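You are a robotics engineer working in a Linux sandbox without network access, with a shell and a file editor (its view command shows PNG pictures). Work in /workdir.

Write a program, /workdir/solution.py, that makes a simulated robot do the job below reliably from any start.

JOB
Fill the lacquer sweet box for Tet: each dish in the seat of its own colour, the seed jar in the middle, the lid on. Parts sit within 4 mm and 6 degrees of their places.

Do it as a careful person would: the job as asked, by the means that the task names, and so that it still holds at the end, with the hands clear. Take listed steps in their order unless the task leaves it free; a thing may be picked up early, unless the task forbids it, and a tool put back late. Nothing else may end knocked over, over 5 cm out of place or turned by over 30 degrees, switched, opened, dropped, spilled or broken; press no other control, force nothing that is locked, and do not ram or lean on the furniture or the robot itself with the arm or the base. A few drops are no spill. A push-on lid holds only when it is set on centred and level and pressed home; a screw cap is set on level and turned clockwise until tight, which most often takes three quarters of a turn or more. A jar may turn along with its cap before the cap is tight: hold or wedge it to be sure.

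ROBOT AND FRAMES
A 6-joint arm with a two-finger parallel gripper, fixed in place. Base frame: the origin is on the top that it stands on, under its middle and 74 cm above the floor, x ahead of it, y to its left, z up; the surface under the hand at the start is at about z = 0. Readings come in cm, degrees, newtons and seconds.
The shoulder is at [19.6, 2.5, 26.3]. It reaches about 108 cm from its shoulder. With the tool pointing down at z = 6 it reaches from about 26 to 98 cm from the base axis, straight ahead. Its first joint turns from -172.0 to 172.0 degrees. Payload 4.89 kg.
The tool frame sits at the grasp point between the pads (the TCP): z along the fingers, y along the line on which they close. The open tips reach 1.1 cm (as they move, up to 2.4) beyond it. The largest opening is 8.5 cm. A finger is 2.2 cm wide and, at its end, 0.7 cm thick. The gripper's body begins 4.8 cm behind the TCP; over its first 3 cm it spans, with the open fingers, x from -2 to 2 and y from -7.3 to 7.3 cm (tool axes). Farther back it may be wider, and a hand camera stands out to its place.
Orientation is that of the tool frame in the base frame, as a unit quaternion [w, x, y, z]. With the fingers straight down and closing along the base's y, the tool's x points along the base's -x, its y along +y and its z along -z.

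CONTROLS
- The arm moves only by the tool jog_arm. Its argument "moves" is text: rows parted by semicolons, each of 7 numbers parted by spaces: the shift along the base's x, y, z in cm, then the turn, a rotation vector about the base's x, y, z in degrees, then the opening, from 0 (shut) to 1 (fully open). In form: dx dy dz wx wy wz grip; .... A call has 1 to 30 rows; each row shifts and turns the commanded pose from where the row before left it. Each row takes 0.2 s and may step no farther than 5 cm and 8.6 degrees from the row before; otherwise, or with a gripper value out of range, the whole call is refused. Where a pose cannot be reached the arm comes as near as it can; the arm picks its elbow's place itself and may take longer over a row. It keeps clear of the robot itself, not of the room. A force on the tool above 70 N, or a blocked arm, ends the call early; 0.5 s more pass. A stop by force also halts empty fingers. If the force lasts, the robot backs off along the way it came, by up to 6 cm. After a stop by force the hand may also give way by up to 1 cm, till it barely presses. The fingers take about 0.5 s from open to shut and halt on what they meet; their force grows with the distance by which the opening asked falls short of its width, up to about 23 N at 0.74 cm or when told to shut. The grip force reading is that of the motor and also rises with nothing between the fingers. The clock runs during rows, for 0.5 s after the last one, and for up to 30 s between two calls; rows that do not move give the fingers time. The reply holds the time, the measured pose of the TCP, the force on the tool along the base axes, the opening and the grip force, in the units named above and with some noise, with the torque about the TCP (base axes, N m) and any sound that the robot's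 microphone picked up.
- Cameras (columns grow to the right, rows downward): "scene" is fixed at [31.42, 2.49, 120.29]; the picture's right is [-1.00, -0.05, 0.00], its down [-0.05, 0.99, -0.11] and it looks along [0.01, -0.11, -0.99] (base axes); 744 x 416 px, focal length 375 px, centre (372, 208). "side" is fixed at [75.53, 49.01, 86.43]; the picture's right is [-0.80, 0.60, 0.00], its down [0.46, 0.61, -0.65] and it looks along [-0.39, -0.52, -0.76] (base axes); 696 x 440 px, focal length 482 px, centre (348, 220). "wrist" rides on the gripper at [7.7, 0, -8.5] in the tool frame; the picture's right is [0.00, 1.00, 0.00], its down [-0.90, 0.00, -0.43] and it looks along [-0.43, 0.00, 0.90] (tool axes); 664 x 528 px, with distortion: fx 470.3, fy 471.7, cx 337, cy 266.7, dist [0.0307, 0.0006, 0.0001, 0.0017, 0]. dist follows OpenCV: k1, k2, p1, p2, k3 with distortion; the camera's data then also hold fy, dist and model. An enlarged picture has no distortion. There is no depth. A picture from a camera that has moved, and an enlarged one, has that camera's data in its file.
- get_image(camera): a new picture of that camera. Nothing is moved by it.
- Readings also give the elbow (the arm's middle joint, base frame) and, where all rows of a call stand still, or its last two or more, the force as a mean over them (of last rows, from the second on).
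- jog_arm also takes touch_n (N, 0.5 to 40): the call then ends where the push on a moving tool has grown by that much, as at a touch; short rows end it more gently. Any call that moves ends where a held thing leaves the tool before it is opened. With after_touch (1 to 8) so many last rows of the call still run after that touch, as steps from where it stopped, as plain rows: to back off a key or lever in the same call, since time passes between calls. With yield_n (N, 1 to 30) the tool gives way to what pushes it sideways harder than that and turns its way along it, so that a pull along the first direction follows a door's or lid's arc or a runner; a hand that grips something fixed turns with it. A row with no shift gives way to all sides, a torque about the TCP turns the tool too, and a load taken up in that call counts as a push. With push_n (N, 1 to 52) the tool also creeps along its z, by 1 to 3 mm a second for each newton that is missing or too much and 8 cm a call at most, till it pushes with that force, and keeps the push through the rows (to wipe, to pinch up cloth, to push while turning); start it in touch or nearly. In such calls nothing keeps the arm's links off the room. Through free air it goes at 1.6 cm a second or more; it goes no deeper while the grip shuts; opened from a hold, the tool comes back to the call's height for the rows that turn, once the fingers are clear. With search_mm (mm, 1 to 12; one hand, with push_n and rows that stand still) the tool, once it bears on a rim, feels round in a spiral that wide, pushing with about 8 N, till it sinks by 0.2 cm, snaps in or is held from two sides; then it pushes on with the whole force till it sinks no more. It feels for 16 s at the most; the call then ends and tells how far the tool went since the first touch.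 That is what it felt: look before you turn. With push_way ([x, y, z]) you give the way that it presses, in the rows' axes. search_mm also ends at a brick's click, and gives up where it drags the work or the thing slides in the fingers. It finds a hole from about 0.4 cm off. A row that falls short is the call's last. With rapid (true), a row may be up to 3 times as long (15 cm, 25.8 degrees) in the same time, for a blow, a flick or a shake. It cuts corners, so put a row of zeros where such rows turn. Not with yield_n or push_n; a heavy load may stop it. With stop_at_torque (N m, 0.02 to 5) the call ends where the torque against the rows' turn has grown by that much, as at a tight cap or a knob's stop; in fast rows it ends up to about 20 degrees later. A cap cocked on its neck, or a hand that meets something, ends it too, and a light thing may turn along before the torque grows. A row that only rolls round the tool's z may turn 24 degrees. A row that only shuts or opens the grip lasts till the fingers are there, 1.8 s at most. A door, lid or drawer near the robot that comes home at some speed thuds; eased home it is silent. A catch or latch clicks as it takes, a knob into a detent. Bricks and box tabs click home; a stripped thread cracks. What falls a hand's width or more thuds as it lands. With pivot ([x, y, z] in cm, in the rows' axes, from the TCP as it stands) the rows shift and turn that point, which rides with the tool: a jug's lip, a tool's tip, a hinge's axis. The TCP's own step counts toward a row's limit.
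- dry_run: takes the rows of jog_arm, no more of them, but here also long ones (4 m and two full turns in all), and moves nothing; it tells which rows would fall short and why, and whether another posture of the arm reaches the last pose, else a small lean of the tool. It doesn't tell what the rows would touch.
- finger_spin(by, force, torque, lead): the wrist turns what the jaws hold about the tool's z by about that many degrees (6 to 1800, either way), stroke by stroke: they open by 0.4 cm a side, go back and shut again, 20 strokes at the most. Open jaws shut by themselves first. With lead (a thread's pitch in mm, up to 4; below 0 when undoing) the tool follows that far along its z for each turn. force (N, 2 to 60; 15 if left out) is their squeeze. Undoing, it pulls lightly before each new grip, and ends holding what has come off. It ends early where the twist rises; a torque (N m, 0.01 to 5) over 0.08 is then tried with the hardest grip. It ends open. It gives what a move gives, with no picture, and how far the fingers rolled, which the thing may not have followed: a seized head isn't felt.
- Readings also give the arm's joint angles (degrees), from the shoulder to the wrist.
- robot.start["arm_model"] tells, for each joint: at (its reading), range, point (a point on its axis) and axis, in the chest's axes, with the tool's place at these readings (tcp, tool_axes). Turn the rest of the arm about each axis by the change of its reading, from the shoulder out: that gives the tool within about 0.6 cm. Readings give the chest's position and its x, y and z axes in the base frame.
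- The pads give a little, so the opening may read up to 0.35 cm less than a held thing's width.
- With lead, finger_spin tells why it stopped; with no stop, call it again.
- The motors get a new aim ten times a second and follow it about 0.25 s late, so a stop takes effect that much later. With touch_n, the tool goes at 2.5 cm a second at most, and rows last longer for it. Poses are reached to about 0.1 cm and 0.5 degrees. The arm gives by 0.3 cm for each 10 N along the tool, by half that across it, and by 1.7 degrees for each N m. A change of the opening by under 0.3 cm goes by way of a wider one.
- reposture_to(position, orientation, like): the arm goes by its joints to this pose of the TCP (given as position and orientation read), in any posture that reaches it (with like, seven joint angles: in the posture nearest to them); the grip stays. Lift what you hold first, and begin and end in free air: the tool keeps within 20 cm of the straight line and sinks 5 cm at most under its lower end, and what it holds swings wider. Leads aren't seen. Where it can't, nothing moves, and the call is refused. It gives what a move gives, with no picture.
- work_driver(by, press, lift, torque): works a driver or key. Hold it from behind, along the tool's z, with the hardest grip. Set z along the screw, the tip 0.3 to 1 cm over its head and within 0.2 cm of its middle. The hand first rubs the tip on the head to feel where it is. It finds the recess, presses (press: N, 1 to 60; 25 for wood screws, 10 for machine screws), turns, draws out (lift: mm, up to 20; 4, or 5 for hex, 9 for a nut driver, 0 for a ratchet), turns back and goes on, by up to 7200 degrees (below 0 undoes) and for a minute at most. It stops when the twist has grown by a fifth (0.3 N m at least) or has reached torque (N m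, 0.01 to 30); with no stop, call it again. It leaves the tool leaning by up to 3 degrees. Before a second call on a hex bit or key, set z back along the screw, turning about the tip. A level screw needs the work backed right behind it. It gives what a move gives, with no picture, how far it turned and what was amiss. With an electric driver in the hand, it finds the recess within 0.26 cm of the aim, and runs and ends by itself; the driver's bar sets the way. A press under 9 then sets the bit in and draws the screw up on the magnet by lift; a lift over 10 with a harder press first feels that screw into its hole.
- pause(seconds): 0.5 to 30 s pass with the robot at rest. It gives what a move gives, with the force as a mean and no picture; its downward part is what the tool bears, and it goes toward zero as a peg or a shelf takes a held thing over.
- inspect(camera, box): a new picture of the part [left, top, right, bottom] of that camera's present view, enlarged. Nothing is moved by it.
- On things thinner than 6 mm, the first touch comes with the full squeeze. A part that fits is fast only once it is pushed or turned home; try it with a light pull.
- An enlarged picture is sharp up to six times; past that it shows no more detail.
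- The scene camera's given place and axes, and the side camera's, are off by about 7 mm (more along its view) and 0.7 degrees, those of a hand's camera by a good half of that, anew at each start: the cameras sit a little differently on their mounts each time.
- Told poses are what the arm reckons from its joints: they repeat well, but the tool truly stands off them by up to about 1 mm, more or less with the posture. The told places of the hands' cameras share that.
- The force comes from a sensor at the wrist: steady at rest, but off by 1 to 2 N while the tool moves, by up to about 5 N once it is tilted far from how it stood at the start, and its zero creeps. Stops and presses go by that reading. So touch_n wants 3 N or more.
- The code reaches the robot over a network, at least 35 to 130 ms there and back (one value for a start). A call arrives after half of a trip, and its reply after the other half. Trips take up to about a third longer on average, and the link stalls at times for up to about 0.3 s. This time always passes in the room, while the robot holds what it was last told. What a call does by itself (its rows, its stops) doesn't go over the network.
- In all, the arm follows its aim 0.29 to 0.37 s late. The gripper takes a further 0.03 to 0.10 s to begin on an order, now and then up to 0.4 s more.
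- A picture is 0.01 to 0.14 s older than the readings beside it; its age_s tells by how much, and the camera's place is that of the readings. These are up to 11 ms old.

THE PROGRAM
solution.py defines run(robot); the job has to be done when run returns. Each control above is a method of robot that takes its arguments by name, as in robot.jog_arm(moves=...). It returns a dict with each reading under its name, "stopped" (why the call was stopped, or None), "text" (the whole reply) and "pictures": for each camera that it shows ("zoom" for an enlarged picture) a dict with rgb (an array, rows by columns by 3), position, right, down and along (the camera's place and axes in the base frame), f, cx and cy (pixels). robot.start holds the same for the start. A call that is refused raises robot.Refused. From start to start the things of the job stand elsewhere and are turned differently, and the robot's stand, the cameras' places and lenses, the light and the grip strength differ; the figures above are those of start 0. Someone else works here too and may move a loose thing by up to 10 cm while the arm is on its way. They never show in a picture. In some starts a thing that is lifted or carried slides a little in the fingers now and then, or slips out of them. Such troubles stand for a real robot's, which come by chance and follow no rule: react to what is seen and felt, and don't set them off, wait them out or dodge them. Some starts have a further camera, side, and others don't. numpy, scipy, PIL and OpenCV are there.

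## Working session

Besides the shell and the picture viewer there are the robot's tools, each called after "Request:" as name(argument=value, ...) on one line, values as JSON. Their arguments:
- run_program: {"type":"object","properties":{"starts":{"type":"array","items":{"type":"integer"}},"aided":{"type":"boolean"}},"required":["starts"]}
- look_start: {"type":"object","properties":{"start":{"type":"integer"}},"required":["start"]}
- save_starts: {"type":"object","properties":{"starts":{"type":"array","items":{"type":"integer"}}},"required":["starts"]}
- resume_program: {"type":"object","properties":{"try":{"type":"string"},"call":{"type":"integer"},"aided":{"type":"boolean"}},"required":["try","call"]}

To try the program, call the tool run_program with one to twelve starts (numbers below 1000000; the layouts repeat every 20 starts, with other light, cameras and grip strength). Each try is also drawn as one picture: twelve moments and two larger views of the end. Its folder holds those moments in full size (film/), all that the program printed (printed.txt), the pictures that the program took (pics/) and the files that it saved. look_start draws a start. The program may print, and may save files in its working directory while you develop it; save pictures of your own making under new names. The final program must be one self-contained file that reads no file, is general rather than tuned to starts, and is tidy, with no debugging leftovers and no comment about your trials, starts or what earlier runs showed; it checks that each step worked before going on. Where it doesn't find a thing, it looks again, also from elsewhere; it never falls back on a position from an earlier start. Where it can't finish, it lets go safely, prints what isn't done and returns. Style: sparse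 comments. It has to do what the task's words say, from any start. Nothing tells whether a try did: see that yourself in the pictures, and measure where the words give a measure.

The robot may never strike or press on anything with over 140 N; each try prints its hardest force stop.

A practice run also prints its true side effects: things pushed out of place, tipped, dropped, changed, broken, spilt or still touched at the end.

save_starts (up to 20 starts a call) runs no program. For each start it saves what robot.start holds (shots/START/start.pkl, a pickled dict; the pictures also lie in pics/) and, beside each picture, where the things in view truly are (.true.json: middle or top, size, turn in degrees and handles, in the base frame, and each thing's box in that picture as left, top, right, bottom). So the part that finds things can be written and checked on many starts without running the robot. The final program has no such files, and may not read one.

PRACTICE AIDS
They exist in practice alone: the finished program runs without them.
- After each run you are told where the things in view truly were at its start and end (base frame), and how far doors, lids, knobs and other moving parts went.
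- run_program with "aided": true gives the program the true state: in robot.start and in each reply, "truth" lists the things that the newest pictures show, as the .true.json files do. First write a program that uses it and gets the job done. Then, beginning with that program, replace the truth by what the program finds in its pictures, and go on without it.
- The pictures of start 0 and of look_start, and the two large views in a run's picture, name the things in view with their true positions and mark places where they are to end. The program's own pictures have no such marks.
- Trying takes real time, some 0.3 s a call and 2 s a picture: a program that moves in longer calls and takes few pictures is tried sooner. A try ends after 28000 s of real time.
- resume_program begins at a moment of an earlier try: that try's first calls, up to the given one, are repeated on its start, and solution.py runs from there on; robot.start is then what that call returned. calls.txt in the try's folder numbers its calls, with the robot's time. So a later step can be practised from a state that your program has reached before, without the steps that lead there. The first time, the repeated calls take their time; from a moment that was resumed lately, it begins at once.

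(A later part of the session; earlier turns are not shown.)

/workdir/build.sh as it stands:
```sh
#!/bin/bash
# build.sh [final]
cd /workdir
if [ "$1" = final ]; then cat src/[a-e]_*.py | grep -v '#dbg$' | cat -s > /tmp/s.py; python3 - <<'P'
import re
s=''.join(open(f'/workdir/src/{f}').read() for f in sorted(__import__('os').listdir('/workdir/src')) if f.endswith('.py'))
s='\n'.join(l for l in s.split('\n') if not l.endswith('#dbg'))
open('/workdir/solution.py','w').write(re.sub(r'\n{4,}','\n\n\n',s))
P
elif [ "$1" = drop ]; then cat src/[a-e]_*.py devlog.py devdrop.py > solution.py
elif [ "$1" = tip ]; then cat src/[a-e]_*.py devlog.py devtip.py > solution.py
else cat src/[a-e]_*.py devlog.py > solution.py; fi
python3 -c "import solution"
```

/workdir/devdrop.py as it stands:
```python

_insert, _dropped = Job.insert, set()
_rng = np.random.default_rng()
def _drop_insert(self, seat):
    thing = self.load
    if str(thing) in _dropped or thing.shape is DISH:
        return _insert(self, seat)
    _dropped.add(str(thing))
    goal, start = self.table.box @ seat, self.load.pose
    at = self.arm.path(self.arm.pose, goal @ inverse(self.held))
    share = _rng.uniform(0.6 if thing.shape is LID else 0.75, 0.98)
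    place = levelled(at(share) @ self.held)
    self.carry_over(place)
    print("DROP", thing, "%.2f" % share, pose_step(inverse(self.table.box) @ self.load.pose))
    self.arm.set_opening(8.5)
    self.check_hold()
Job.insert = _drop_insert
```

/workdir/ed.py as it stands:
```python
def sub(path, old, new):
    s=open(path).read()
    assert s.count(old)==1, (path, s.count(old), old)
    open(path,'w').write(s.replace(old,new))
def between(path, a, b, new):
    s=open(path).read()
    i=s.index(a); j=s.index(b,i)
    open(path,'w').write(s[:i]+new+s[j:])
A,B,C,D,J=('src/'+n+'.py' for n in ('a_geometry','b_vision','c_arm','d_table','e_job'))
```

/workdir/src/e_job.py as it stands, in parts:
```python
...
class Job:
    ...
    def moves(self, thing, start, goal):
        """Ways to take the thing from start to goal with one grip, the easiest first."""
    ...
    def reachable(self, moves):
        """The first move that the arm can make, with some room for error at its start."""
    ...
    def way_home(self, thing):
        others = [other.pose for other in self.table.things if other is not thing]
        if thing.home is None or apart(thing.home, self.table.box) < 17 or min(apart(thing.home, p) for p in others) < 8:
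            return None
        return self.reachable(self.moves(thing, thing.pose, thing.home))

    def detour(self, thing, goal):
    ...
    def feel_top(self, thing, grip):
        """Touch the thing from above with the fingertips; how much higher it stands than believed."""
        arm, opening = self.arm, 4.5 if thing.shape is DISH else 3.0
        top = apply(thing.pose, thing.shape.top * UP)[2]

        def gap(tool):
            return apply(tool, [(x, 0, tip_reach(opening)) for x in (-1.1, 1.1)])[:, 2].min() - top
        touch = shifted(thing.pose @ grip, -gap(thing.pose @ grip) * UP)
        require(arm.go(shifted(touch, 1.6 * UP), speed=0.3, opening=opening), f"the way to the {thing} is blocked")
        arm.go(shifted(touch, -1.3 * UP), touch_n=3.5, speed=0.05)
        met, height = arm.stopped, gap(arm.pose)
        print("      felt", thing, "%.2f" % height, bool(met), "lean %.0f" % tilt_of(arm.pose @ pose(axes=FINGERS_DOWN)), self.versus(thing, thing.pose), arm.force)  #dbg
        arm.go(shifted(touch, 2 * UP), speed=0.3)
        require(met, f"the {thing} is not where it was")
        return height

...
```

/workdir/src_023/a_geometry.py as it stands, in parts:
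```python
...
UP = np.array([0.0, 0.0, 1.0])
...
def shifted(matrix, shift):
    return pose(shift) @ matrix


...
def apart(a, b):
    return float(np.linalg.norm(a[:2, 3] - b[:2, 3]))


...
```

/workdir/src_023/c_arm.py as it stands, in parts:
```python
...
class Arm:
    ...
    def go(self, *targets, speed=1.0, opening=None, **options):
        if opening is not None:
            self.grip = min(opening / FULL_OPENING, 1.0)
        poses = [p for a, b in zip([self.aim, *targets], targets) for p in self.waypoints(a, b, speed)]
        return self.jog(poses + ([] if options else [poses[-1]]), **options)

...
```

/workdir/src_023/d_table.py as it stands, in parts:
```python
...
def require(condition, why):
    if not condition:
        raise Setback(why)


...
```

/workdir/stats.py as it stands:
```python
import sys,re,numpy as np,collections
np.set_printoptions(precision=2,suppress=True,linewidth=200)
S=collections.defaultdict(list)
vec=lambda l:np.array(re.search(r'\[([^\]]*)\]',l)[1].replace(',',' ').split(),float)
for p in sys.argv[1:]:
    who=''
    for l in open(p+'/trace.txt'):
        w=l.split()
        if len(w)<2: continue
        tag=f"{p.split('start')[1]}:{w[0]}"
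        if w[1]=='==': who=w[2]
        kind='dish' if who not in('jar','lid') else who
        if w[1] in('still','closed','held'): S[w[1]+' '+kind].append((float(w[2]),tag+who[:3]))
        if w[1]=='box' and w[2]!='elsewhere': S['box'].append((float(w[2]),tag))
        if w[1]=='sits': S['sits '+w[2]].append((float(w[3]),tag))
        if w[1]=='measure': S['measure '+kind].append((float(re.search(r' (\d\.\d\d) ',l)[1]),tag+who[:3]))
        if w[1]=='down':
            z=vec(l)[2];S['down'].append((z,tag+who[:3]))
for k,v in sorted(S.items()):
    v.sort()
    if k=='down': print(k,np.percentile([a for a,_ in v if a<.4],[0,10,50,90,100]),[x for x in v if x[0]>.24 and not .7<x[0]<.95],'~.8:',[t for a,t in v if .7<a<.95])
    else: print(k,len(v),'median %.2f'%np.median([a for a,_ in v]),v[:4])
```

```bash
cd /workdir && cp -r src src_025 && python3 - <<'E'
from ed import *
sub(J,'''        require(arm.go(shifted(touch, 1.6 * UP), speed=0.3, opening=opening), f"the way to the {thing} is blocked")
''','''        require(arm.go(shifted(touch, 1.6 * UP), touch_n=6, opening=opening), f"the way to the {thing} is blocked")
''')
sub(J,'met, height = arm.stopped, gap(arm.pose)','met, height = arm.stopped, gap(arm.pose) - arm.offset[2]')
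sub(J,'''        others = [other.pose for other in self.table.things if other is not thing]
        if thing.home is None or apart(thing.home, self.table.box) < 17 or min(apart(thing.home, p) for p in others) < 8:
            return None
        return self.reachable(self.moves(thing, thing.pose, thing.home))
''','''        table, home = self.table, thing.home
        if home is None or apart(home, table.box) < 17 or any(
                apart(home, other.pose) < 8 for other in table.things if other is not thing):
            return None
        return self.reachable(self.moves(thing, thing.pose, home))
''')
E
./build.sh && echo ok
```

```text
ok
```

Request:
run_program(starts=[100,103,104,105,107,108])

```text
start 100: the program ran to its end; ended at 653 s after 344 calls; force stops 0; side effects: none; picture: runs/028_start100/film.png
truly, at the start (base frame, cm): lacquer sweet box middle [33.0, -8.0, 1.6], turned 90.0 degrees; blue sweet dish middle [56.5, -59.2, 1.8], turned -116.0 degrees; red sweet dish middle [48.7, -44.9, 1.8], turned -127.0 degrees; white sweet dish middle [52.7, -23.8, 1.8], turned -98.0 degrees; green sweet dish middle [19.8, -32.0, 2.6], turned -14.0 degrees; pink sweet dish middle [17.5, -50.0, 2.6], turned -2.0 degrees; yellow sweet dish middle [32.0, -30.8, 2.6], turned 108.0 degrees; seed jar middle [51.8, 11.6, 2.8], turned 96.0 degrees; lacquer lid middle [31.6, 26.6, 5.4], turned 89.0 degrees
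truly, at the end (base frame, cm): lacquer sweet box middle [33.0, -8.0, 1.6], turned 90.0 degrees; blue sweet dish middle [26.7, -8.1, 3.4], turned -90.0 degrees; red sweet dish middle [39.3, -8.0, 3.4], turned 90.0 degrees; white sweet dish middle [36.1, -13.5, 3.4], turned 30.0 degrees; green sweet dish middle [29.8, -2.6, 3.4], turned -150.0 degrees; pink sweet dish middle [29.9, -13.5, 3.4], turned -30.0 degrees; yellow sweet dish middle [36.0, -2.5, 3.4], turned 150.0 degrees; seed jar middle [32.9, -8.0, 4.4], turned -83.0 degrees; lacquer lid middle [33.0, -8.0, 6.2], turned -150.0 degrees; bamboo board middle [27.5, -40.8, 0.6], turned 85.0 degrees; bamboo board middle [30.4, 23.1, 0.6], turned 89.0 degrees
truly, parts that move: racket key slides from 0 (shut) to 2 (open) mm: -0 at the start, -0 to -0 on the way, -0 at the end
344 The box is filled and closed.
real 863 s cpu 35 s

start 103: the program ran to its end; ended at 546 s after 301 calls; force stops 0; side effects: none; picture: runs/028_start103/film.png
truly, at the start (base frame, cm): lacquer sweet box middle [32.4, -47.2, 1.6], turned 89.0 degrees; blue sweet dish middle [50.5, -86.8, 1.8], turned -56.0 degrees; red sweet dish middle [37.0, -83.1, 2.6], turned -91.0 degrees; white sweet dish middle [37.2, -72.6, 2.6], turned 89.0 degrees; green sweet dish middle [25.9, -71.2, 2.6], turned -157.0 degrees; pink sweet dish middle [24.2, -91.0, 2.6], turned -74.0 degrees; yellow sweet dish middle [51.5, -60.3, 1.8], turned 39.0 degrees; seed jar middle [50.1, -48.1, 2.8], turned 11.0 degrees; lacquer lid middle [33.1, -17.8, 5.4], turned -1.0 degrees
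truly, at the end (base frame, cm): lacquer sweet box middle [32.4, -47.2, 1.6], turned 89.0 degrees; blue sweet dish middle [26.2, -47.1, 3.4], turned -90.0 degrees; red sweet dish middle [38.7, -47.4, 3.4], turned 88.0 degrees; white sweet dish middle [35.4, -52.8, 3.4], turned 29.0 degrees; green sweet dish middle [29.5, -41.7, 3.4], turned -152.0 degrees; pink sweet dish middle [29.1, -52.5, 3.4], turned -31.0 degrees; yellow sweet dish middle [35.7, -41.9, 3.4], turned 149.0 degrees; seed jar middle [32.4, -47.3, 4.4], turned 10.0 degrees; lacquer lid middle [32.5, -47.2, 6.2], turned -151.0 degrees; bamboo board middle [29.2, -15.0, 0.6], turned 93.0 degrees; bamboo board middle [28.0, -82.9, 0.6], turned 89.0 degrees
truly, parts that move: racket key slides from 0 (shut) to 2 (open) mm: -0 at the start, -0 to -0 on the way, -0 at the end
301 The box is filled and closed.
real 737 s cpu 33 s

start 104: the program ran to its end; ended at 821 s after 434 calls; force stops 0; side effects: none; picture: runs/028_start104/film.png
truly, at the start (base frame, cm): lacquer sweet box middle [33.0, -8.0, 1.6], turned 90.0 degrees; blue sweet dish middle [50.4, -32.3, 1.8], turned -5.0 degrees; red sweet dish middle [49.3, -42.5, 1.8], turned 102.0 degrees; white sweet dish middle [21.7, -30.0, 2.6], turned -6.0 degrees; green sweet dish middle [23.2, -51.3, 2.6], turned 122.0 degrees; pink sweet dish middle [34.0, -39.4, 2.6], turned -171.0 degrees; yellow sweet dish middle [31.2, -29.1, 2.6], turned -92.0 degrees; seed jar middle [18.5, 19.5, 3.6], turned 138.0 degrees; lacquer lid middle [39.3, 27.6, 5.4], turned -10.0 degrees; racket charging dock middle [7.0, -64.0, 30.1], turned -180.0 degrees; bamboo board middle [30.3, -39.6, 0.6], turned 88.0 degrees
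truly, at the end (base frame, cm): lacquer sweet box middle [33.0, -8.0, 1.6], turned 90.0 degrees; blue sweet dish middle [26.7, -8.0, 3.4], turned -90.0 degrees; red sweet dish middle [39.2, -8.0, 3.4], turned 90.0 degrees; white sweet dish middle [36.2, -13.4, 3.4], turned 30.0 degrees; green sweet dish middle [29.9, -2.5, 3.4], turned -151.0 degrees; pink sweet dish middle [29.8, -13.4, 3.4], turned -30.0 degrees; yellow sweet dish middle [36.0, -2.6, 3.4], turned 150.0 degrees; seed jar middle [32.9, -8.0, 4.4], turned 105.0 degrees; lacquer lid middle [32.9, -7.9, 6.2], turned 150.0 degrees; bamboo board middle [30.3, -39.6, 0.6], turned 88.0 degrees; bamboo board middle [27.3, 25.0, 0.6], turned 78.0 degrees
truly, parts that move: racket key slides from 0 (shut) to 2 (open) mm: -0 at the start, -0 to -0 on the way, -0 at the end
104 the blue dish is not where it was
357 the jar slipped from the fingers
434 The box is filled and closed.
real 1074 s cpu 58 s

start 105: the program ran to its end; ended at 639 s after 347 calls; force stops 0; side effects: none; picture: runs/028_start105/film.png
truly, at the start (base frame, cm): lacquer sweet box middle [44.8, 1.9, 1.6], turned -165.0 degrees; blue sweet dish middle [44.0, -35.4, 2.3], turned -55.0 degrees; red sweet dish middle [55.9, -23.1, 1.8], turned 100.0 degrees; white sweet dish middle [17.9, -26.2, 2.6], turned 136.0 degrees; green sweet dish middle [29.0, -45.1, 2.6], turned -167.0 degrees; pink sweet dish middle [28.9, -32.4, 2.6], turned 105.0 degrees; yellow sweet dish middle [35.8, -21.5, 2.6], turned 132.0 degrees; seed jar middle [51.2, 23.3, 2.8], turned 117.0 degrees; lacquer lid middle [32.2, 37.0, 5.4], turned 90.0 degrees
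truly, at the end (base frame, cm): lacquer sweet box middle [44.8, 1.9, 1.6], turned -165.0 degrees; blue sweet dish middle [46.3, -4.2, 3.4], turned 14.0 degrees; red sweet dish middle [43.1, 8.0, 3.4], turned -166.0 degrees; white sweet dish middle [49.2, 6.3, 3.4], turned 134.0 degrees; green sweet dish middle [40.3, -2.4, 3.4], turned -45.0 degrees; pink sweet dish middle [50.8, 0.3, 3.4], turned 74.0 degrees; yellow sweet dish middle [38.8, 3.5, 3.4], turned -105.0 degrees; seed jar middle [44.7, 2.0, 4.4], turned 72.0 degrees; lacquer lid middle [44.8, 1.9, 6.2], turned -46.0 degrees; bamboo board middle [31.0, 33.5, 0.6], turned 90.0 degrees; bamboo board middle [28.4, -32.5, 0.6], turned 105.0 degrees
truly, parts that move: racket key slides from 0 (shut) to 2 (open) mm: -0 at the start, -0 to -0 on the way, -0 at the end
216 the white dish slipped from the fingers
347 The box is filled and closed.
real 821 s cpu 52 s

start 107: the program ran to its end; ended at 766 s after 403 calls; force stops 0; side effects: none; picture: runs/028_start107/film.png
truly, at the start (base frame, cm): lacquer sweet box middle [32.4, -8.8, 1.6], turned 87.0 degrees; blue sweet dish middle [51.6, -40.0, 1.8], turned -22.0 degrees; red sweet dish middle [47.8, -52.3, 2.1], turned -13.0 degrees; white sweet dish middle [43.7, -27.2, 2.6], turned 14.0 degrees; green sweet dish middle [27.8, -52.3, 2.6], turned -147.0 degrees; pink sweet dish middle [31.5, -39.5, 2.6], turned 90.0 degrees; yellow sweet dish middle [21.6, -31.6, 2.6], turned -161.0 degrees; seed jar middle [59.6, 3.1, 2.8], turned 110.0 degrees; lacquer lid middle [29.3, 27.0, 5.4], turned 86.0 degrees; bamboo board middle [27.8, 23.6, 0.6], turned 86.0 degrees
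truly, at the end (base frame, cm): lacquer sweet box middle [32.4, -8.8, 1.6], turned 87.0 degrees; blue sweet dish middle [26.1, -8.4, 3.4], turned -93.0 degrees; red sweet dish middle [38.7, -9.2, 3.4], turned 88.0 degrees; white sweet dish middle [35.3, -14.4, 3.4], turned 27.0 degrees; green sweet dish middle [29.6, -3.2, 3.4], turned -153.0 degrees; pink sweet dish middle [29.2, -14.1, 3.4], turned -33.0 degrees; yellow sweet dish middle [35.7, -3.5, 3.4], turned 148.0 degrees; seed jar middle [32.5, -8.8, 4.4], turned -73.0 degrees; lacquer lid middle [32.4, -8.7, 6.2], turned -153.0 degrees; bamboo board middle [31.0, -39.5, 0.6], turned 90.0 degrees; bamboo board middle [27.8, 23.6, 0.6], turned 86.0 degrees
truly, parts that move: racket key slides from 0 (shut) to 2 (open) mm: -0 at the start, -0 to -0 on the way, -0 at the end
248 the white dish is not where it was
403 The box is filled and closed.
real 1026 s cpu 41 s

start 108: the program ran to its end; ended at 594 s after 328 calls; force stops 0; side effects: none; picture: runs/028_start108/film.png
truly, at the start (base frame, cm): lacquer sweet box middle [41.4, -7.5, 1.6], turned -170.0 degrees; blue sweet dish middle [50.4, -50.8, 1.8], turned -38.0 degrees; red sweet dish middle [36.1, -31.5, 2.6], turned 4.0 degrees; white sweet dish middle [52.4, -36.3, 1.8], turned 117.0 degrees; green sweet dish middle [26.5, -50.5, 2.6], turned -99.0 degrees; pink sweet dish middle [28.1, -40.1, 2.6], turned 81.0 degrees; yellow sweet dish middle [19.4, -32.7, 2.6], turned -109.0 degrees; seed jar middle [47.1, 12.6, 2.8], turned 148.0 degrees; lacquer lid middle [29.4, 27.1, 5.4], turned 86.0 degrees; bamboo board middle [27.6, -40.0, 0.6], turned 81.0 degrees; racket charging dock middle [7.0, -64.0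, 30.1], turned -180.0 degrees
truly, at the end (base frame, cm): lacquer sweet box middle [41.4, -7.5, 1.6], turned -170.0 degrees; blue sweet dish middle [42.4, -13.7, 3.4], turned 10.0 degrees; red sweet dish middle [40.3, -1.4, 3.4], turned -170.0 degrees; white sweet dish middle [46.1, -3.5, 3.4], turned 130.0 degrees; green sweet dish middle [36.5, -11.5, 3.4], turned -50.0 degrees; pink sweet dish middle [47.3, -9.6, 3.4], turned 70.0 degrees; yellow sweet dish middle [35.5, -5.3, 3.4], turned -110.0 degrees; seed jar middle [41.5, -7.5, 4.4], turned 98.0 degrees; lacquer lid middle [41.4, -7.5, 6.2], turned -50.0 degrees; bamboo board middle [28.9, 25.2, 0.6], turned 91.0 degrees; bamboo board middle [27.6, -40.1, 0.6], turned 81.0 degrees
truly, parts that move: racket key slides from 0 (shut) to 2 (open) mm: -0 at the start, -0 to -0 on the way, -0 at the end
 56 the yellow dish is not where it was
328 The box is filled and closed.
real 762 s cpu 37 s
```

```bash
cd /workdir; ls runs/028_start100; grep -h felt runs/028_*/trace.txt | awk '{for(i=1;i<=NF;i++) if($i=="True"||$i=="False") print $(i-1),$i}' | sort -n | uniq -c | tr '\n' ';'; echo; grep -E "corrected" runs/028_*/trace.txt; python3 stats.py runs/028_*; grep -E "not where" -B8 runs/028_start104/trace.txt runs/028_start107/trace.txt runs/028_start108/trace.txt | cut -c1-190
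```

```text
calls.txt
film
film.png
log.pkl
pics
printed.txt
solution.py
trace.txt
      1 -1.16 False;      1 -0.11 True;      2 -0.10 True;      2 -0.09 True;      3 -0.08 True;      5 -0.07 True;      2 -0.06 True;      2 -0.05 True;      2 -0.04 True;      4 -0.03 True;      1 -0.02 True;      7 -0.01 True;      3 -0.00 True;      8 0.00 True;      7 0.01 True;      7 0.02 True;      4 0.03 True;      5 0.04 True;      4 0.05 True;      8 0.06 True;      5 0.07 True;      3 0.08 True;      2 0.09 True;      1 0.83 True;      1 0.95 True;
runs/028_start100/trace.txt:115       corrected ('', array([0., 0., 0., 0.]))
runs/028_start107/trace.txt:246       corrected ('', array([0., 0., 0., 0.]))
box 160 median 0.42 [(0.0, '105:298'), (0.0, '108:304'), (0.04, '103:278'), (0.05, '104:382')]
closed dish 42 median 0.79 [(0.54, '108:111gre'), (0.56, '108:141red'), (0.59, '100:120gre'), (0.6, '108:242pin')]
closed jar 7 median 0.54 [(0.41, '108:273jar'), (0.48, '104:376jar'), (0.51, '100:287jar'), (0.54, '104:356jar')]
closed lid 6 median 0.48 [(0.3, '108:314lid'), (0.36, '103:286lid'), (0.43, '105:333lid'), (0.53, '100:329lid')]
down [-0.11 -0.05  0.    0.05  0.29] [(np.float64(0.29), '107:321red'), (np.float64(0.53), '100:129gre'), (np.float64(0.57), '107:117blu'), (np.float64(1.01), '107:121blu'), (np.float64(1.29), '104:92blu'), (np.float64(1.34), '107:129blu')] ~.8: ['100:74blu', '107:125blu', '107:75blu', '107:101blu', '107:105blu', '100:133gre', '107:109blu', '104:168gre', '107:113blu', '107:296red']
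held dish 84 median 0.85 [(0.36, '100:135gre'), (0.38, '100:124gre'), (0.39, '100:131gre'), (0.39, '103:61gre')]
held jar 12 median 0.61 [(0.55, '103:263jar'), (0.55, '105:298jar'), (0.57, '105:295jar'), (0.58, '104:379jar')]
held lid 12 median 0.82 [(0.68, '108:317lid'), (0.68, '108:320lid'), (0.7, '105:339lid'), (0.71, '105:336lid')]
measure dish 45 median 0.88 [(0.36, '108:56yel'), (0.64, '108:103gre'), (0.71, '107:156gre'), (0.72, '103:188red')]
measure jar 7 median 0.64 [(0.55, '107:336jar'), (0.56, '103:249jar'), (0.6, '108:265jar'), (0.64, '104:368jar')]
measure lid 6 median 0.88 [(0.8, '108:309lid'), (0.83, '107:383lid'), (0.87, '105:328lid'), (0.88, '100:324lid')]
sits jar 12 median 0.52 [(0.42, '108:288'), (0.43, '105:307'), (0.45, '105:323'), (0.46, '103:272')]
sits lid 6 median 0.76 [(0.49, '108:327'), (0.7, '105:346'), (0.72, '103:300'), (0.8, '104:433')]
still dish 43 median 0.87 [(0.2, '107:248whi'), (0.54, '103:52gre'), (0.64, '100:117gre'), (0.66, '103:193red')]
still jar 7 median 0.57 [(0.49, '103:254jar'), (0.56, '104:373jar'), (0.56, '108:270jar'), (0.57, '100:284jar')]
still lid 6 median 0.85 [(0.76, '108:311lid'), (0.79, '107:385lid'), (0.84, '105:330lid'), (0.87, '104:416lid')]
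runs/028_start104/trace.txt- 88       closed 0.78 [-0.09  0.01 -0.   -0.   -0.   -0.05] -0.03495434035622558
runs/028_start104/trace.txt- 92       down [-0.05 -0.03  1.29 -0.17  0.04  0.48] [ 0.7 -0.4 -0.7]
runs/028_start104/trace.txt- 97 == blue dish [-26.5 -27.5 -23.3   0.  -24.2 -20.9] ('', array([0., 0., 0., 0.]))
runs/028_start104/trace.txt- 98    move True (90, 32) cost 23 6.6 clear 21.7
runs/028_start104/trace.txt-101       measure blue dish 0.86 1.00 [ 0.1   0.09  0.3  -0.    0.    0.34]
runs/028_start104/trace.txt-101       levels [-0.19  0.61] ['0.80']
runs/028_start104/trace.txt-101       near ('', array([0., 0., 0., 0.]))
runs/028_start104/trace.txt-103       felt blue dish -1.16 False lean 32 ('', array([0., 0., 0., 0.])) [-1.   0.4  1.3]
runs/028_start104/trace.txt:104 the blue dish is not where it was
--
runs/028_start107/trace.txt-239 == white dish [-2.6 -1.2 -4.  -5.2 -4.   0. ] ('', array([0., 0., 0., 0.]))
runs/028_start107/trace.txt-240    move True (90, 0) cost 3 6.6 clear 25.3
runs/028_start107/trace.txt-243       measure white dish 0.72 1.00 [-0.8   0.58 -0.09 -0.    0.   -9.18]
runs/028_start107/trace.txt-243       levels [0.17 0.97] ['0.47']
runs/028_start107/trace.txt-243       near ('', array([0., 0., 0., 0.]))
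runs/028_start107/trace.txt-245       felt white dish 0.95 True lean 0 ('', array([0., 0., 0., 0.])) [0.  0.  1.1]
runs/028_start107/trace.txt-246       corrected ('', array([0., 0., 0., 0.]))
runs/028_start107/trace.txt-248       still 0.20 1.00
runs/028_start107/trace.txt:248 the white dish is not where it was
--
runs/028_start108/trace.txt- 14 calibrated 5 [41.31 -7.36 -0.03  0.    0.   39.97] [ 0.11 -0.04 -0.8   0.02 -0.18  0.06] 0.45
runs/028_start108/trace.txt- 40 survey [('lid', [29.4, 27.2, 1.0]), ('jar', [47.0, 12.9, 0.0]), ('dish', [52.3, -35.9, 0.3]), ('dish', [50.4, -50.6, 0.1]), ('dish', [36.0, -31.6, 0.5]), ('di
runs/028_start108/trace.txt- 50       scan -151.47066689845067 1335
runs/028_start108/trace.txt- 52 == yellow dish [-11.    0.   -8.5 -13.6 -14.  -13. ] ('', array([0., 0., 0., 0.]))
runs/028_start108/trace.txt- 53    move True (90, -10) cost 15 6.6 clear 24.1
runs/028_start108/trace.txt- 56       measure yellow dish 0.36 1.00 [-0.55 -0.04  0.03 -0.    0.   10.16]
runs/028_start108/trace.txt: 56 the yellow dish is not where it was
```

Request:
run_program(starts=[109,110,111,113,115,116])

```text
start 109: the program ran to its end; ended at 585 s after 303 calls; force stops 0; side effects: none; picture: runs/029_start109/film.png
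truly, at the start (base frame, cm): lacquer sweet box middle [28.3, 17.3, 1.6], turned 134.0 degrees; blue sweet dish middle [60.2, -4.9, 2.6], turned 152.0 degrees; red sweet dish middle [63.8, 5.6, 1.8], turned 129.0 degrees; white sweet dish middle [55.6, 19.3, 1.8], turned -104.0 degrees; green sweet dish middle [79.6, -2.6, 1.8], turned -17.0 degrees; pink sweet dish middle [52.5, -17.8, 2.6], turned 54.0 degrees; yellow sweet dish middle [39.4, -9.4, 2.6], turned -79.0 degrees; seed jar middle [38.9, 44.3, 2.8], turned 7.0 degrees; lacquer lid middle [3.7, 41.9, 5.4], turned 135.0 degrees; bamboo board middle [49.0, -6.1, 0.6], turned 138.0 degrees
truly, at the end (base frame, cm): lacquer sweet box middle [28.3, 17.3, 1.6], turned 134.0 degrees; blue sweet dish middle [23.8, 12.9, 3.4], turned -45.0 degrees; red sweet dish middle [32.7, 21.8, 3.4], turned 134.0 degrees; white sweet dish middle [34.3, 15.7, 3.4], turned 75.0 degrees; green sweet dish middle [22.2, 19.1, 3.4], turned -106.0 degrees; pink sweet dish middle [29.9, 11.2, 3.4], turned 15.0 degrees; yellow sweet dish middle [26.7, 23.3, 3.4], turned -166.0 degrees; seed jar middle [28.2, 17.4, 4.4], turned -129.0 degrees; lacquer lid middle [28.3, 17.3, 6.2], turned -106.0 degrees; bamboo board middle [49.0, -6.1, 0.6], turned 138.0 degrees; bamboo board middle [5.3, 38.5, 0.6], turned 135.0 degrees
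303 The box is filled and closed.
real 732 s cpu 31 s

start 110: the program ran to its end; ended at 632 s after 337 calls; force stops 0; side effects: none; picture: runs/029_start110/film.png
truly, at the start (base frame, cm): lacquer sweet box middle [33.0, -3.0, 1.6], turned 90.0 degrees; blue sweet dish middle [50.9, -30.6, 1.8], turned -14.0 degrees; red sweet dish middle [28.9, -41.1, 2.6], turned -35.0 degrees; white sweet dish middle [37.2, -29.5, 2.6], turned 77.0 degrees; green sweet dish middle [46.4, -46.3, 1.8], turned -131.0 degrees; pink sweet dish middle [16.8, -41.7, 2.6], turned 99.0 degrees; yellow sweet dish middle [22.2, -27.2, 2.6], turned 132.0 degrees; seed jar middle [49.2, 3.2, 2.8], turned 172.0 degrees; lacquer lid middle [34.1, 32.0, 5.4], turned 8.0 degrees
truly, at the end (base frame, cm): lacquer sweet box middle [33.0, -3.0, 1.6], turned 90.0 degrees; blue sweet dish middle [26.7, -3.0, 3.4], turned -90.0 degrees; red sweet dish middle [39.2, -2.9, 3.4], turned 90.0 degrees; white sweet dish middle [36.2, -8.4, 3.4], turned 30.0 degrees; green sweet dish middle [29.9, 2.4, 3.4], turned -150.0 degrees; pink sweet dish middle [29.9, -8.4, 3.4], turned -30.0 degrees; yellow sweet dish middle [36.0, 2.5, 3.4], turned 150.0 degrees; seed jar middle [33.0, -2.9, 4.4], turned 21.0 degrees; lacquer lid middle [33.1, -3.1, 6.2], turned 150.0 degrees; bamboo board middle [31.0, 28.5, 0.6], turned 90.0 degrees; bamboo board middle [27.1, -35.7, 0.6], turned 81.0 degrees
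truly, parts that move: racket key slides from 0 (shut) to 2 (open) mm: -0 at the start, -0 to -0 on the way, -0 at the end
337 The box is filled and closed.
real 742 s cpu 35 s

start 111: the program ran to its end; ended at 601 s after 310 calls; force stops 0; side effects: none; picture: runs/029_start111/film.png
truly, at the start (base frame, cm): lacquer sweet box middle [36.2, -7.5, 1.6], turned 3.0 degrees; blue sweet dish middle [25.5, -53.4, 2.6], turned 139.0 degrees; red sweet dish middle [37.7, -43.1, 2.6], turned -96.0 degrees; white sweet dish middle [50.1, -46.9, 1.8], turned 75.0 degrees; green sweet dish middle [52.0, -33.4, 1.8], turned -86.0 degrees; pink sweet dish middle [20.5, -32.5, 2.6], turned -158.0 degrees; yellow sweet dish middle [30.4, -31.8, 2.6], turned -96.0 degrees; seed jar middle [50.5, 18.2, 2.8], turned -170.0 degrees; lacquer lid middle [31.6, 26.3, 5.4], turned 87.0 degrees; racket charging dock middle [7.0, -64.0, 30.1], turned -180.0 degrees; bamboo board middle [28.8, -42.1, 0.6], turned 84.0 degrees
truly, at the end (base frame, cm): lacquer sweet box middle [36.2, -7.5, 1.6], turned 3.0 degrees; blue sweet dish middle [35.7, -1.3, 3.4], turned -177.0 degrees; red sweet dish middle [36.6, -13.8, 3.4], turned 4.0 degrees; white sweet dish middle [31.0, -10.9, 3.4], turned -56.0 degrees; green sweet dish middle [41.4, -4.1, 3.4], turned 124.0 degrees; pink sweet dish middle [30.6, -4.7, 3.4], turned -117.0 degrees; yellow sweet dish middle [41.8, -10.3, 3.4], turned 63.0 degrees; seed jar middle [36.2, -7.6, 4.4], turned 73.0 degrees; lacquer lid middle [36.1, -7.5, 6.2], turned -117.0 degrees; bamboo board middle [30.2, 22.8, 0.6], turned 87.0 degrees; bamboo board middle [28.8, -42.1, 0.6], turned 84.0 degrees
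truly, parts that move: racket key slides from 0 (shut) to 2 (open) mm: -0 at the start, -0 to -0 on the way, -0 at the end
310 The box is filled and closed.
real 741 s cpu 31 s

start 113: the program ran to its end; ended at 580 s after 307 calls; force stops 0; side effects: none; picture: runs/029_start113/film.png
truly, at the start (base frame, cm): lacquer sweet box middle [39.8, -7.5, 1.6], turned 90.0 degrees; blue sweet dish middle [40.0, -50.0, 2.6], turned 90.0 degrees; red sweet dish middle [40.0, -39.5, 2.6], turned -90.0 degrees; white sweet dish middle [57.1, -18.0, 1.8], turned -8.0 degrees; green sweet dish middle [52.0, -44.3, 1.8], turned 48.0 degrees; pink sweet dish middle [25.3, -48.0, 2.6], turned -150.0 degrees; yellow sweet dish middle [25.8, -28.2, 2.6], turned 79.0 degrees; seed jar middle [56.5, 1.4, 2.8], turned -150.0 degrees; lacquer lid middle [32.7, 27.4, 5.4], turned 89.0 degrees
truly, at the end (base frame, cm): lacquer sweet box middle [39.8, -7.5, 1.6], turned 90.0 degrees; blue sweet dish middle [33.6, -7.6, 3.4], turned -90.0 degrees; red sweet dish middle [46.1, -7.5, 3.4], turned 90.0 degrees; white sweet dish middle [42.9, -13.0, 3.4], turned 30.0 degrees; green sweet dish middle [36.6, -2.1, 3.4], turned -150.0 degrees; pink sweet dish middle [36.6, -12.9, 3.4], turned -30.0 degrees; yellow sweet dish middle [42.8, -2.0, 3.4], turned 150.0 degrees; seed jar middle [39.8, -7.5, 4.4], turned 180.0 degrees; lacquer lid middle [39.9, -7.6, 6.2], turned -30.0 degrees; bamboo board middle [31.5, 23.9, 0.6], turned 89.0 degrees; bamboo board middle [31.0, -39.5, 0.6], turned 90.0 degrees
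truly, parts that move: racket key slides from 0 (shut) to 2 (open) mm: -0 at the start, -0 to -0 on the way, -0 at the end
307 The box is filled and closed.
real 713 s cpu 32 s

start 115: the program ran to its end; ended at 636 s after 353 calls; force stops 0; side effects: none; picture: runs/029_start115/film.png
truly, at the start (base frame, cm): lacquer sweet box middle [32.2, -14.2, 1.6], turned 93.0 degrees; blue sweet dish middle [20.0, -38.9, 2.6], turned -43.0 degrees; red sweet dish middle [32.3, -52.6, 2.6], turned -178.0 degrees; white sweet dish middle [44.6, -34.6, 2.2], turned -41.0 degrees; green sweet dish middle [48.5, -46.0, 1.8], turned -92.0 degrees; pink sweet dish middle [19.2, -50.4, 2.6], turned 23.0 degrees; yellow sweet dish middle [30.1, -35.7, 2.6], turned -92.0 degrees; seed jar middle [52.5, -21.2, 2.8], turned -29.0 degrees; lacquer lid middle [33.7, 23.3, 5.4], turned 121.0 degrees; bamboo board middle [29.1, -46.1, 0.6], turned 88.0 degrees
truly, at the end (base frame, cm): lacquer sweet box middle [32.2, -14.2, 1.6], turned 93.0 degrees; blue sweet dish middle [25.9, -14.4, 3.4], turned -87.0 degrees; red sweet dish middle [38.4, -13.8, 3.4], turned 92.0 degrees; white sweet dish middle [35.5, -19.5, 3.4], turned 33.0 degrees; green sweet dish middle [28.8, -8.9, 3.4], turned -147.0 degrees; pink sweet dish middle [29.3, -19.8, 3.4], turned -27.0 degrees; yellow sweet dish middle [35.0, -8.6, 3.4], turned 153.0 degrees; seed jar middle [32.1, -14.2, 4.4], turned -56.0 degrees; lacquer lid middle [32.1, -14.3, 6.2], turned 33.0 degrees; bamboo board middle [29.1, -46.1, 0.6], turned 88.0 degrees; bamboo board middle [28.9, 19.2, 0.6], turned 85.0 degrees
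truly, parts that move: racket key slides from 0 (shut) to 2 (open) mm: -0 at the start, -0 to -0 on the way, -0 at the end
281 the jar is not where it was
353 The box is filled and closed.
real 755 s cpu 36 s

start 116: the program ran to its end; ended at 630 s after 336 calls; force stops 0; side effects: none; picture: runs/029_start116/film.png
truly, at the start (base frame, cm): lacquer sweet box middle [33.0, -8.0, 1.6], turned 90.0 degrees; blue sweet dish middle [53.2, -54.7, 1.8], turned 10.0 degrees; red sweet dish middle [40.0, -39.5, 2.6], turned -90.0 degrees; white sweet dish middle [23.4, -32.7, 2.6], turned 76.0 degrees; green sweet dish middle [28.7, -48.5, 2.6], turned -80.0 degrees; pink sweet dish middle [49.7, -38.7, 1.8], turned 37.0 degrees; yellow sweet dish middle [48.7, -25.2, 1.9], turned -168.0 degrees; seed jar middle [49.2, -1.9, 2.8], turned -71.0 degrees; lacquer lid middle [32.2, 26.0, 5.4], turned 91.0 degrees; bamboo board middle [31.0, -39.5, 0.6], turned 90.0 degrees
truly, at the end (base frame, cm): lacquer sweet box middle [33.0, -8.0, 1.6], turned 90.0 degrees; blue sweet dish middle [26.7, -8.1, 3.4], turned -90.0 degrees; red sweet dish middle [39.3, -8.1, 3.4], turned 90.0 degrees; white sweet dish middle [36.2, -13.4, 3.4], turned 30.0 degrees; green sweet dish middle [29.9, -2.6, 3.4], turned -150.0 degrees; pink sweet dish middle [29.8, -13.4, 3.4], turned -29.0 degrees; yellow sweet dish middle [36.1, -2.6, 3.4], turned 150.0 degrees; seed jar middle [32.9, -8.0, 4.4], turned 169.0 degrees; lacquer lid middle [32.9, -7.9, 6.2], turned -150.0 degrees; bamboo board middle [31.0, -39.5, 0.6], turned 90.0 degrees; bamboo board middle [31.0, 22.5, 0.6], turned 91.0 degrees
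truly, parts that move: racket key slides from 0 (shut) to 2 (open) mm: -0 at the start, -0 to -0 on the way, -0 at the end
336 The box is filled and closed.
real 790 s cpu 35 s
```

```bash
cd /workdir; sed -n '/^10[0-9] .*== green/,/^14[5-9] /p' runs/028_start100/trace.txt | sed "s/('', array(\[0., 0., 0., 0.\]))//; s/  */ /g" | cut -c1-170; echo ----; awk '$1>=50 && $1<=150' runs/028_start107/trace.txt | sed "s/('', array(\[0., 0., 0., 0.\]))//; s/  */ /g" | cut -c1-170
```

```text
108 == green dish [-12.9 -11.9 0. -14.5 -15.7 -12.7] 
109 move True (-90, 18) cost 36 6.6 clear 23.9
112 measure green dish 0.74 1.00 [-0.06 -0.32 -0.64 0. -0. -0.17]
112 levels [-0.06 0.74] ['0.52']
112 near 
114 felt green dish 0.83 True lean 18 [-0.3 -0.5 1.5]
115 corrected 
117 still 0.64 1.00
120 closed 0.59 [ 0.03 0.01 0. -0. 0. -0.03] -0.03304890083106604
124 held 0.38 0.56 [ 0. -0.01 -0.03 0.29 -0.15 0.13] 5.28
124 box 0.36 0.24 [ 0.01 -0. -0.16]
127 held 0.40 0.54 [ 0.03 -0.02 -0.02 0.24 -0.05 0.09] 5.28
127 box 0.28 0.14 [ 0.01 -0. 0.26]
129 down [ 0.08 -0.04 0.53 -0.32 0.15 0.11] [-0.5 2. -2.1]
131 held 0.39 0.54 [ 0.02 0.03 0.02 0.83 -0.1 0.14] 5.28
131 box 0.29 0.14 [-0. 0.03 -0.16]
133 down [ 0.03 0.03 0.82 0.15 -0.33 0.16] [-0.2 1.9 -1.8]
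135 held 0.36 0.52 [ 0.02 0.02 0.02 0.58 -0.06 0.07] 5.28
135 box 0.31 0.13 [-0.01 -0.01 0.14]
137 down [-0.01 0.02 0.03 -0.12 0.03 -0.24] [-0.6 2. -1.8]
141 felt green dish 0.05 True lean 18 [-0.4 1.7 -0.3]
144 box 0.39 0.30 [-0.01 -0. -0.03]
155 scan -124.16107292722062 1795
157 == pink dish [ -9. -15.6 -17.4 -15.6 0. -15.3] 
158 move True (90, 18) cost 27 6.6 clear 9.4
161 measure pink dish 0.93 1.00 [-0.29 0.1 0.02 -0. 0. 0.64]
161 levels [-0.76 0.04] ['0.61']
161 near 
163 felt pink dish 0.08 True lean 18 [ 0. 1.9 -0.1]
166 still 0.85 1.00
169 closed 0.94 [-0.03 -0.03 -0. -0. -0. 0.13] 0.03221568809463157
172 held 0.85 1.01 [-0.01 0.01 -0.01 -0. -0. -0. ] 5.28
172 box 0.61 0.16 [-0.01 -0.02 0.34]
175 held 0.69 0.85 [ 0.02 -0.01 0.03 0. 0. 0. ] 5.28
175 box 0.59 0.12 [ 0.02 -0.02 -0.17]
177 down [ 0.03 0.05 0.01 -0.08 0.28 0.06] [-0.4 0.9 -1.2]
181 felt pink dish 0.07 True lean 18 [-0.4 0.4 0.6]
184 box 0.53 0.21 [-0.03 0.05 -0.04]
186 == yellow dish [-10.9 0. -6.2 -16.9 -16.3 -12.4] 
187 move True (-90, 0) cost 2 6.6 clear 25.9
190 measure yellow dish 0.93 1.00 [0.25 0.29 0.19 0. 0. 0.52]
190 levels [-0.76 0.04] ['0.64']
190 near 
192 felt yellow dish 0.06 True lean 0 [-0.5 -0.3 1.3]
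195 still 0.91 1.00
198 closed 0.89 [ 0.06 0.02 -0. 0. 0. 0.07] -0.005400817633925886
201 held 0.87 1.02 [ 0.03 0.01 -0.01 0. 0. -0. ] 5.28
201 box 0.44 0.13 [ 0.04 0.06 -0.07]
204 held 0.94 1.10 [ 0.03 0.01 0. 0. 0. -0. ] 5.28
204 box 0.42 0.08 [-0.05 -0.07 0.5 ]
204 filled [True]
206 down [ 0.02 -0. 0. 0.1 -0.28 -0.17] [ 0.1 0.4 -0.6]
210 felt yellow dish 0.08 True lean 0 [-0.1 0.6 0.3]
213 box 0.37 0.20 [-0.03 0.01 0.09]
215 == white dish [-8. -7.9 -8. -8. -8. 0. ] 
216 move True (90, 0) cost 12 6.6 clear 25.4
219 measure white dish 0.95 1.00 [ 0.09 0.02 -0.06 0. 0. -0.16]
219 levels [-0.02 0.78] ['0.60']
219 near 
221 felt white dish 0.04 True lean 0 [-0.9 0. 0.8]
224 still 0.95 1.00
227 closed 0.91 [-0.04 -0.06 -0. -0. -0. -0.06] 0.01991589939627515
230 held 0.96 1.12 [-0. -0.01 -0.01 0. -0. -0. ] 5.28
230 box 0.36 0.10 [ 0.03 -0.09 -0.06]
233 held 0.97 1.12 [-0.01 -0.02 -0. 0. 0. -0. ] 5.28
233 box 0.34 0.10 [ 0.04 -0.04 0.03]
235 down [-0.02 -0.04 -0.01 -0.21 -0.01 -0.1 ] [-0.3 -0.7 0.8]
239 felt white dish 0.06 True lean 0 [-0.6 0.6 0.5]
242 box 0.47 0.15 [-0.01 0.1 -0.27]
244 == red dish [ 0. -11.2 -10.7 -11.3 -4.7 -11. ] 
245 move True (-90, 0) cost 3 6.6 clear 19.2
248 measure red dish 0.87 1.00 [-0.31 0.18 -0.47 0. 0. -0.22]
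248 levels [0.01 0.81] ['0.85']
248 near 
250 felt red dish 0.07 True lean 0 [-0.5 0.6 0.8]
253 still 0.79 1.00
256 closed 0.91 [ 0.05 -0. -0. 0. 0. -0. ] 0.04353812977814287
259 held 0.91 1.07 [ 0.02 -0.02 -0.01 0. 0. 0. ] 5.33
259 box 0.55 0.10 [ 0.04 -0.04 -0.14]
262 held 0.91 1.06 [ 0.02 -0.02 -0.01 0. 0. 0. ] 5.33
262 box 0.47 0.09 [ 0.04 -0.02 0.06]
262 filled [True, True]
264 down [ 0.04 -0.05 -0.04 -0.01 -0.02 -0.06] [-0.1 -0.1 -0.7]
268 felt red dish 0.06 True lean 1 [-1.1 0.4 1.3]
271 box 0.35 0.13 [-0.04 0.01 0.24]
273 box 0.42 0.20 [ 0. -0.05 -0.23]
275 == jar [0. 0. 0. 0. 0. 0.] 
276 move True (90, -10) cost 10 6.8 clear 25.6
279 measure jar 0.66 1.00 [-0.06 0.1 -0.13 0. -0. 0. ]
279 levels [0.03 0.83] ['0.57']
279 near 
281 felt jar 0.07 True lean 10 [-0.4 0.4 1.3]
284 still 0.57 1.00
287 closed 0.51 [-0.03 -0.05 -0. -0. -0. 0. ] 0.005819570188575381
291 held 0.65 0.76 [-0.02 0.07 -0.07 -0. -0. -0. ] 5.45
291 box 0.42 0.04 [-0.06 0.03 -0.02]
291 filled [True, True, True, True]
294 held 0.65 0.72 [-0.02 0.06 -0.06 -0. -0. 0. ] 5.45
294 box 0.52 0.04 [-0.05 0. -0.22]
294 filled [True, True, True, True]
296 down [ 0.07 0.04 0.06 0.39 -0.24 0.13] [-1.5 3. 4. ]
300 felt jar 0.09 True lean 10 [-1.1 1.3 0.5]
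303 box 0.41 0.04 [-0.07 0.03 -0.01]
303 filled [True, True, True, True]
303 sits jar 0.54 1.00 [ 0.06 0.09 -0.03 -0. 0. -0. ]
314 scan 106.54977947288708 0
316 == lid [0. 0. 0. 0. 0. 0.] 
317 move True (90, -10) cost 13 4.1 clear 30.5
320 box 0.33 0.05 [-0.02 0.02 0.26]
320 filled [True, True, True, True, True, True]
320 sits jar 0.51 1.00 [ 0.08 0.11 -0.02 -0. 0. -0. ]
324 measure lid 0.88 0.79 [ 0.01 -0.03 0.01 0. -0. -0.01]
324 levels [-0.73 0.07] ['0.75']
324 near 
326 still 0.88 0.68
329 closed 0.53 [-0.06 0.01 -0. -0. 0. 0.09] -0.02462102672220144
333 held 0.94 0.25 [ 0.02 0.04 -0.07 0.11 -0.18 -0.04] 2.75
336 held 0.94 0.25 [-0. 0. -0. 0.01 -0. 0.01] 2.75
338 down [ 0.01 -0.06 -0.05 -0.37 -0.04 -0.22] [-0.3 1.3 -3.2]
339 press [-0. -0.05 -0.05 -0.35 0.06 -0.1 ] [-0.4 1.2 -2.7]
343 sits lid 0.92 0.87 [-0.02 0.03 -0.04 0. -0. -0.17]
344 The box is filled and closed.
----
 52 scan -73.67394803021095 825
 55 == blue dish [-10.3 -10.3 -9.4 0. -9.1 -5.6] 
 58 spot [ 52.06 -15.09]
 60 move False (90, -10) cost 10 6.6 clear 21.7
 63 measure blue dish 0.82 1.00 [-0.2 -0.17 0.1 -0. -0. 0.33]
 63 levels [0.02 0.82] ['0.67']
 63 near 
 65 felt blue dish 0.00 True lean 10 [0.6 0.2 0.2]
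 68 still 0.88 1.00
 71 closed 0.90 [-0.04 -0.04 0. 0. -0. -0.28] -0.005390051530329659
 75 down [ 0.01 -0. 0.78 -0.13 0.12 0.07] [0.6 0. 0.6]
 80 == blue dish [-12.1 -12.1 -11.1 -0. -10.6 -5.6] 
 81 move True (90, 32) cost 24 6.6 clear 20.0
 84 measure blue dish 0.87 1.00 [ 0.31 0.15 -0.07 -0. -0. 0.1 ]
 84 levels [-0.19 0.61] ['0.77']
 84 near 
 86 felt blue dish 0.02 True lean 32 [0.4 0.8 0.7]
 89 still 0.86 0.82
 92 closed 0.78 [-0.06 -0.06 0. 0. -0. -0.03] -0.012988593502415165
 96 held 0.85 0.74 [-0.22 0.04 -0.92 -1.19 -0.41 0.09] 5.28
 96 box 0.39 0.34 [-0.04 -0.04 0.03]
 99 held 0.39 0.64 [ 0.1 0.02 -0.1 -0.56 -0.13 0.02] 5.28
 99 box 0.37 0.31 [ 0.01 0. -0.07]
101 down [-0.04 0.09 0.8 0.09 -0.02 0.05] [-0.2 -1.5 -1. ]
103 held 0.67 0.82 [ 0.03 -0.05 0. 0. 0. 0. ] 5.28
103 box 0.36 0.32 [-0.01 0. -0.04]
105 down [-0.08 0.02 0.8 0.19 0.03 -0.01] [-0.3 -0.9 -1.4]
107 held 0.91 1.07 [ 0.08 -0.05 0.03 0. 0. -0. ] 5.28
107 box 0.36 0.32 [ 0.02 0.01 -0. ]
109 down [-0.05 -0. 0.87 -0.22 -0.23 -0.02] [-0.2 -0.3 -0.8]
111 held 0.92 1.08 [ 0.08 -0.05 0.04 0. 0. -0. ] 5.28
111 box 0.38 0.29 [-0.03 -0.03 0.12]
113 down [-0.07 0.01 0.91 0.17 0.14 0.26] [ 0.9 -1. -0.3]
115 held 0.65 0.81 [ 0.03 -0.06 0.01 0. 0. -0. ] 5.28
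115 box 0.35 0.32 [ 0.03 0.03 -0.07]
117 down [-0. 0.02 0.57 -0.24 -0.21 0. ] [ 0.6 -1.5 -1.6]
119 held 0.92 1.08 [ 0.08 -0.05 0.04 0. 0. -0. ] 5.28
119 box 0.35 0.30 [-0.03 -0.03 0.05]
121 down [ 0.04 -0.02 1.01 -0.14 -0.31 -0.1 ] [ 0. -1.5 -1.2]
123 held 0.86 1.01 [ 0.02 -0.07 0.02 0. 0. -0. ] 5.28
123 box 0.32 0.34 [ 0.01 0.02 -0.08]
125 down [-0.05 0.04 0.76 0.19 0.08 0.12] [ 1.3 -1.3 -0.7]
127 held 0.91 1.07 [ 0.08 -0.05 0.04 0. 0. -0. ] 5.28
127 box 0.39 0.29 [0.02 0.01 0.12]
129 down [ 0.02 0.02 1.34 -0.06 -0.25 0.34] [ 0. -0.8 -0.8]
131 held 0.93 1.08 [ 0.08 -0.05 0.04 0. 0. -0. ] 5.28
131 box 0.34 0.32 [-0.02 -0.01 -0.09]
133 down [ 0.02 -0.01 0.11 0.19 0.03 -0.07] [-0.1 -1. -1.1]
137 felt blue dish 0.01 True lean 31 [-0.1 -1. 0.9]
140 box 0.39 0.40 [ 0. 0.01 -0.02]
150 scan -110.31228920634572 1585
```

```bash
cd /workdir && awk '$1>=270 && $1<=332' runs/028_start107/trace.txt | sed "s/('', array(\[0., 0., 0., 0.\]))//; s/  */ /g" | cut -c1-170; python3 stats.py runs/029_*; grep -h felt runs/029_*/trace.txt | awk '{for(i=1;i<=NF;i++) if($i=="True"||$i=="False") print $(i-1),$i}' | sort -n | uniq -c | tr -s ' ' | tr '\n' ';'
```

```text
270 down [ 0.02 -0.02 0.09 0.02 0.09 0.02] [ 1.2 -1. 1.2]
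274 felt white dish 0.02 True lean 0 [-0.1 -0.1 0.7]
277 box 0.53 0.24 [ 0. 0.04 -0.13]
279 == red dish [ 0. -15.5 -13.4 -15.9 -9.5 -15.8] 
282 spot [ 52.11 -15.16]
284 move False (90, -10) cost 17 6.6 clear 14.1
287 measure red dish 0.90 1.00 [ 0.12 -0.04 -0.03 -1.77 -2.71 -1.53]
287 near 
289 still 0.86 1.00
292 closed 0.72 [-0.09 -0.1 -0. 0. -0. -0.67] -0.04776142987766095
296 down [-0.02 -0.03 0.93 -0.11 -0.21 0.26] [ 1. 0.6 -1. ]
301 == red dish [ 0. -19.1 -17.4 -20.2 -11.2 -19.4] 
302 move True (90, 0) cost 3 6.6 clear 25.6
305 measure red dish 0.79 1.00 [-0.14 0.36 -0.3 -0. -0. 0.83]
305 levels [-0.01 0.79] ['0.92']
305 near 
307 felt red dish 0.00 True lean 0 [-0.2 -0.4 0.9]
310 still 0.82 1.00
313 closed 0.78 [-0.07 -0.04 0. 0. -0. -0.36] 0.08859120369484164
316 held 0.89 1.05 [-0.03 -0.03 -0.01 0. -0. -0. ] 5.28
316 box 0.44 0.11 [-0.04 0.04 -0.12]
319 held 0.85 1.00 [-0.03 -0.03 0. 0. -0. -0. ] 5.28
319 box 0.52 0.09 [ 0. -0.02 0.07]
319 filled [True, True]
321 down [ 0.04 0.01 0.29 -0.07 -0.02 0.21] [ 0.3 0.3 -1.3]
325 felt red dish 0.01 True lean 1 [0.4 0. 0.9]
328 box 0.46 0.14 [-0.01 0.02 -0.02]
330 box 0.46 0.20 [ 0.06 -0.01 -0.12]
332 == jar [0. 0. 0. 0. 0. 0.] 
box 142 median 0.47 [(0.22, '109:279'), (0.22, '110:311'), (0.22, '115:261'), (0.23, '111:135')]
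closed dish 39 median 0.86 [(0.63, '110:188yel'), (0.65, '110:218whi'), (0.66, '116:188yel'), (0.71, '111:53pin')]
closed jar 6 median 0.59 [(0.44, '111:254jar'), (0.58, '115:300jar'), (0.59, '116:278jar'), (0.6, '113:254jar')]
closed lid 6 median 0.61 [(0.5, '111:295lid'), (0.55, '113:293lid'), (0.58, '116:321lid'), (0.64, '109:288lid')]
down [-0.09 -0.05  0.    0.04  0.36] [(np.float64(0.27), '116:196yel'), (np.float64(0.36), '115:132yel'), (np.float64(1.1), '115:238whi')] ~.8: ['116:74blu', '110:73blu']
held dish 72 median 0.89 [(0.66, '109:104gre'), (0.66, '110:122gre'), (0.68, '109:219red'), (0.68, '116:191yel')]
held jar 12 median 0.64 [(0.58, '111:257jar'), (0.58, '115:303jar'), (0.59, '115:306jar'), (0.6, '109:253jar')]
held lid 12 median 0.91 [(0.75, '113:296lid'), (0.75, '113:299lid'), (0.81, '115:345lid'), (0.83, '115:342lid')]
measure dish 39 median 0.91 [(0.68, '115:194red'), (0.76, '111:153red'), (0.77, '115:56gre'), (0.8, '110:111gre')]
measure jar 7 median 0.65 [(0.55, '115:278jar'), (0.55, '116:270jar'), (0.57, '110:270jar'), (0.65, '113:246jar')]
measure lid 6 median 0.88 [(0.84, '116:316lid'), (0.87, '113:288lid'), (0.87, '115:334lid'), (0.88, '109:283lid')]
sits jar 12 median 0.56 [(0.42, '111:286'), (0.48, '115:315'), (0.49, '113:269'), (0.5, '111:269')]
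sits lid 6 median 0.92 [(0.82, '113:306'), (0.84, '115:352'), (0.91, '111:309'), (0.93, '109:302')]
still dish 39 median 0.89 [(0.75, '116:127gre'), (0.76, '110:116gre'), (0.78, '109:95gre'), (0.8, '113:90gre')]
still jar 6 median 0.62 [(0.53, '110:275jar'), (0.55, '116:275jar'), (0.62, '111:251jar'), (0.63, '109:244jar')]
still lid 6 median 0.89 [(0.8, '116:318lid'), (0.87, '109:285lid'), (0.88, '111:292lid'), (0.9, '113:290lid')]
 1 -1.33 False; 1 -0.04 True; 4 -0.03 True; 9 -0.02 True; 11 -0.01 True; 6 -0.00 True; 5 0.00 True; 10 0.01 True; 9 0.02 True; 9 0.03 True; 7 0.04 True; 5 0.05 True; 5 0.06 True; 3 0.07 True; 1 0.08 True; 1 0.25 True;
```

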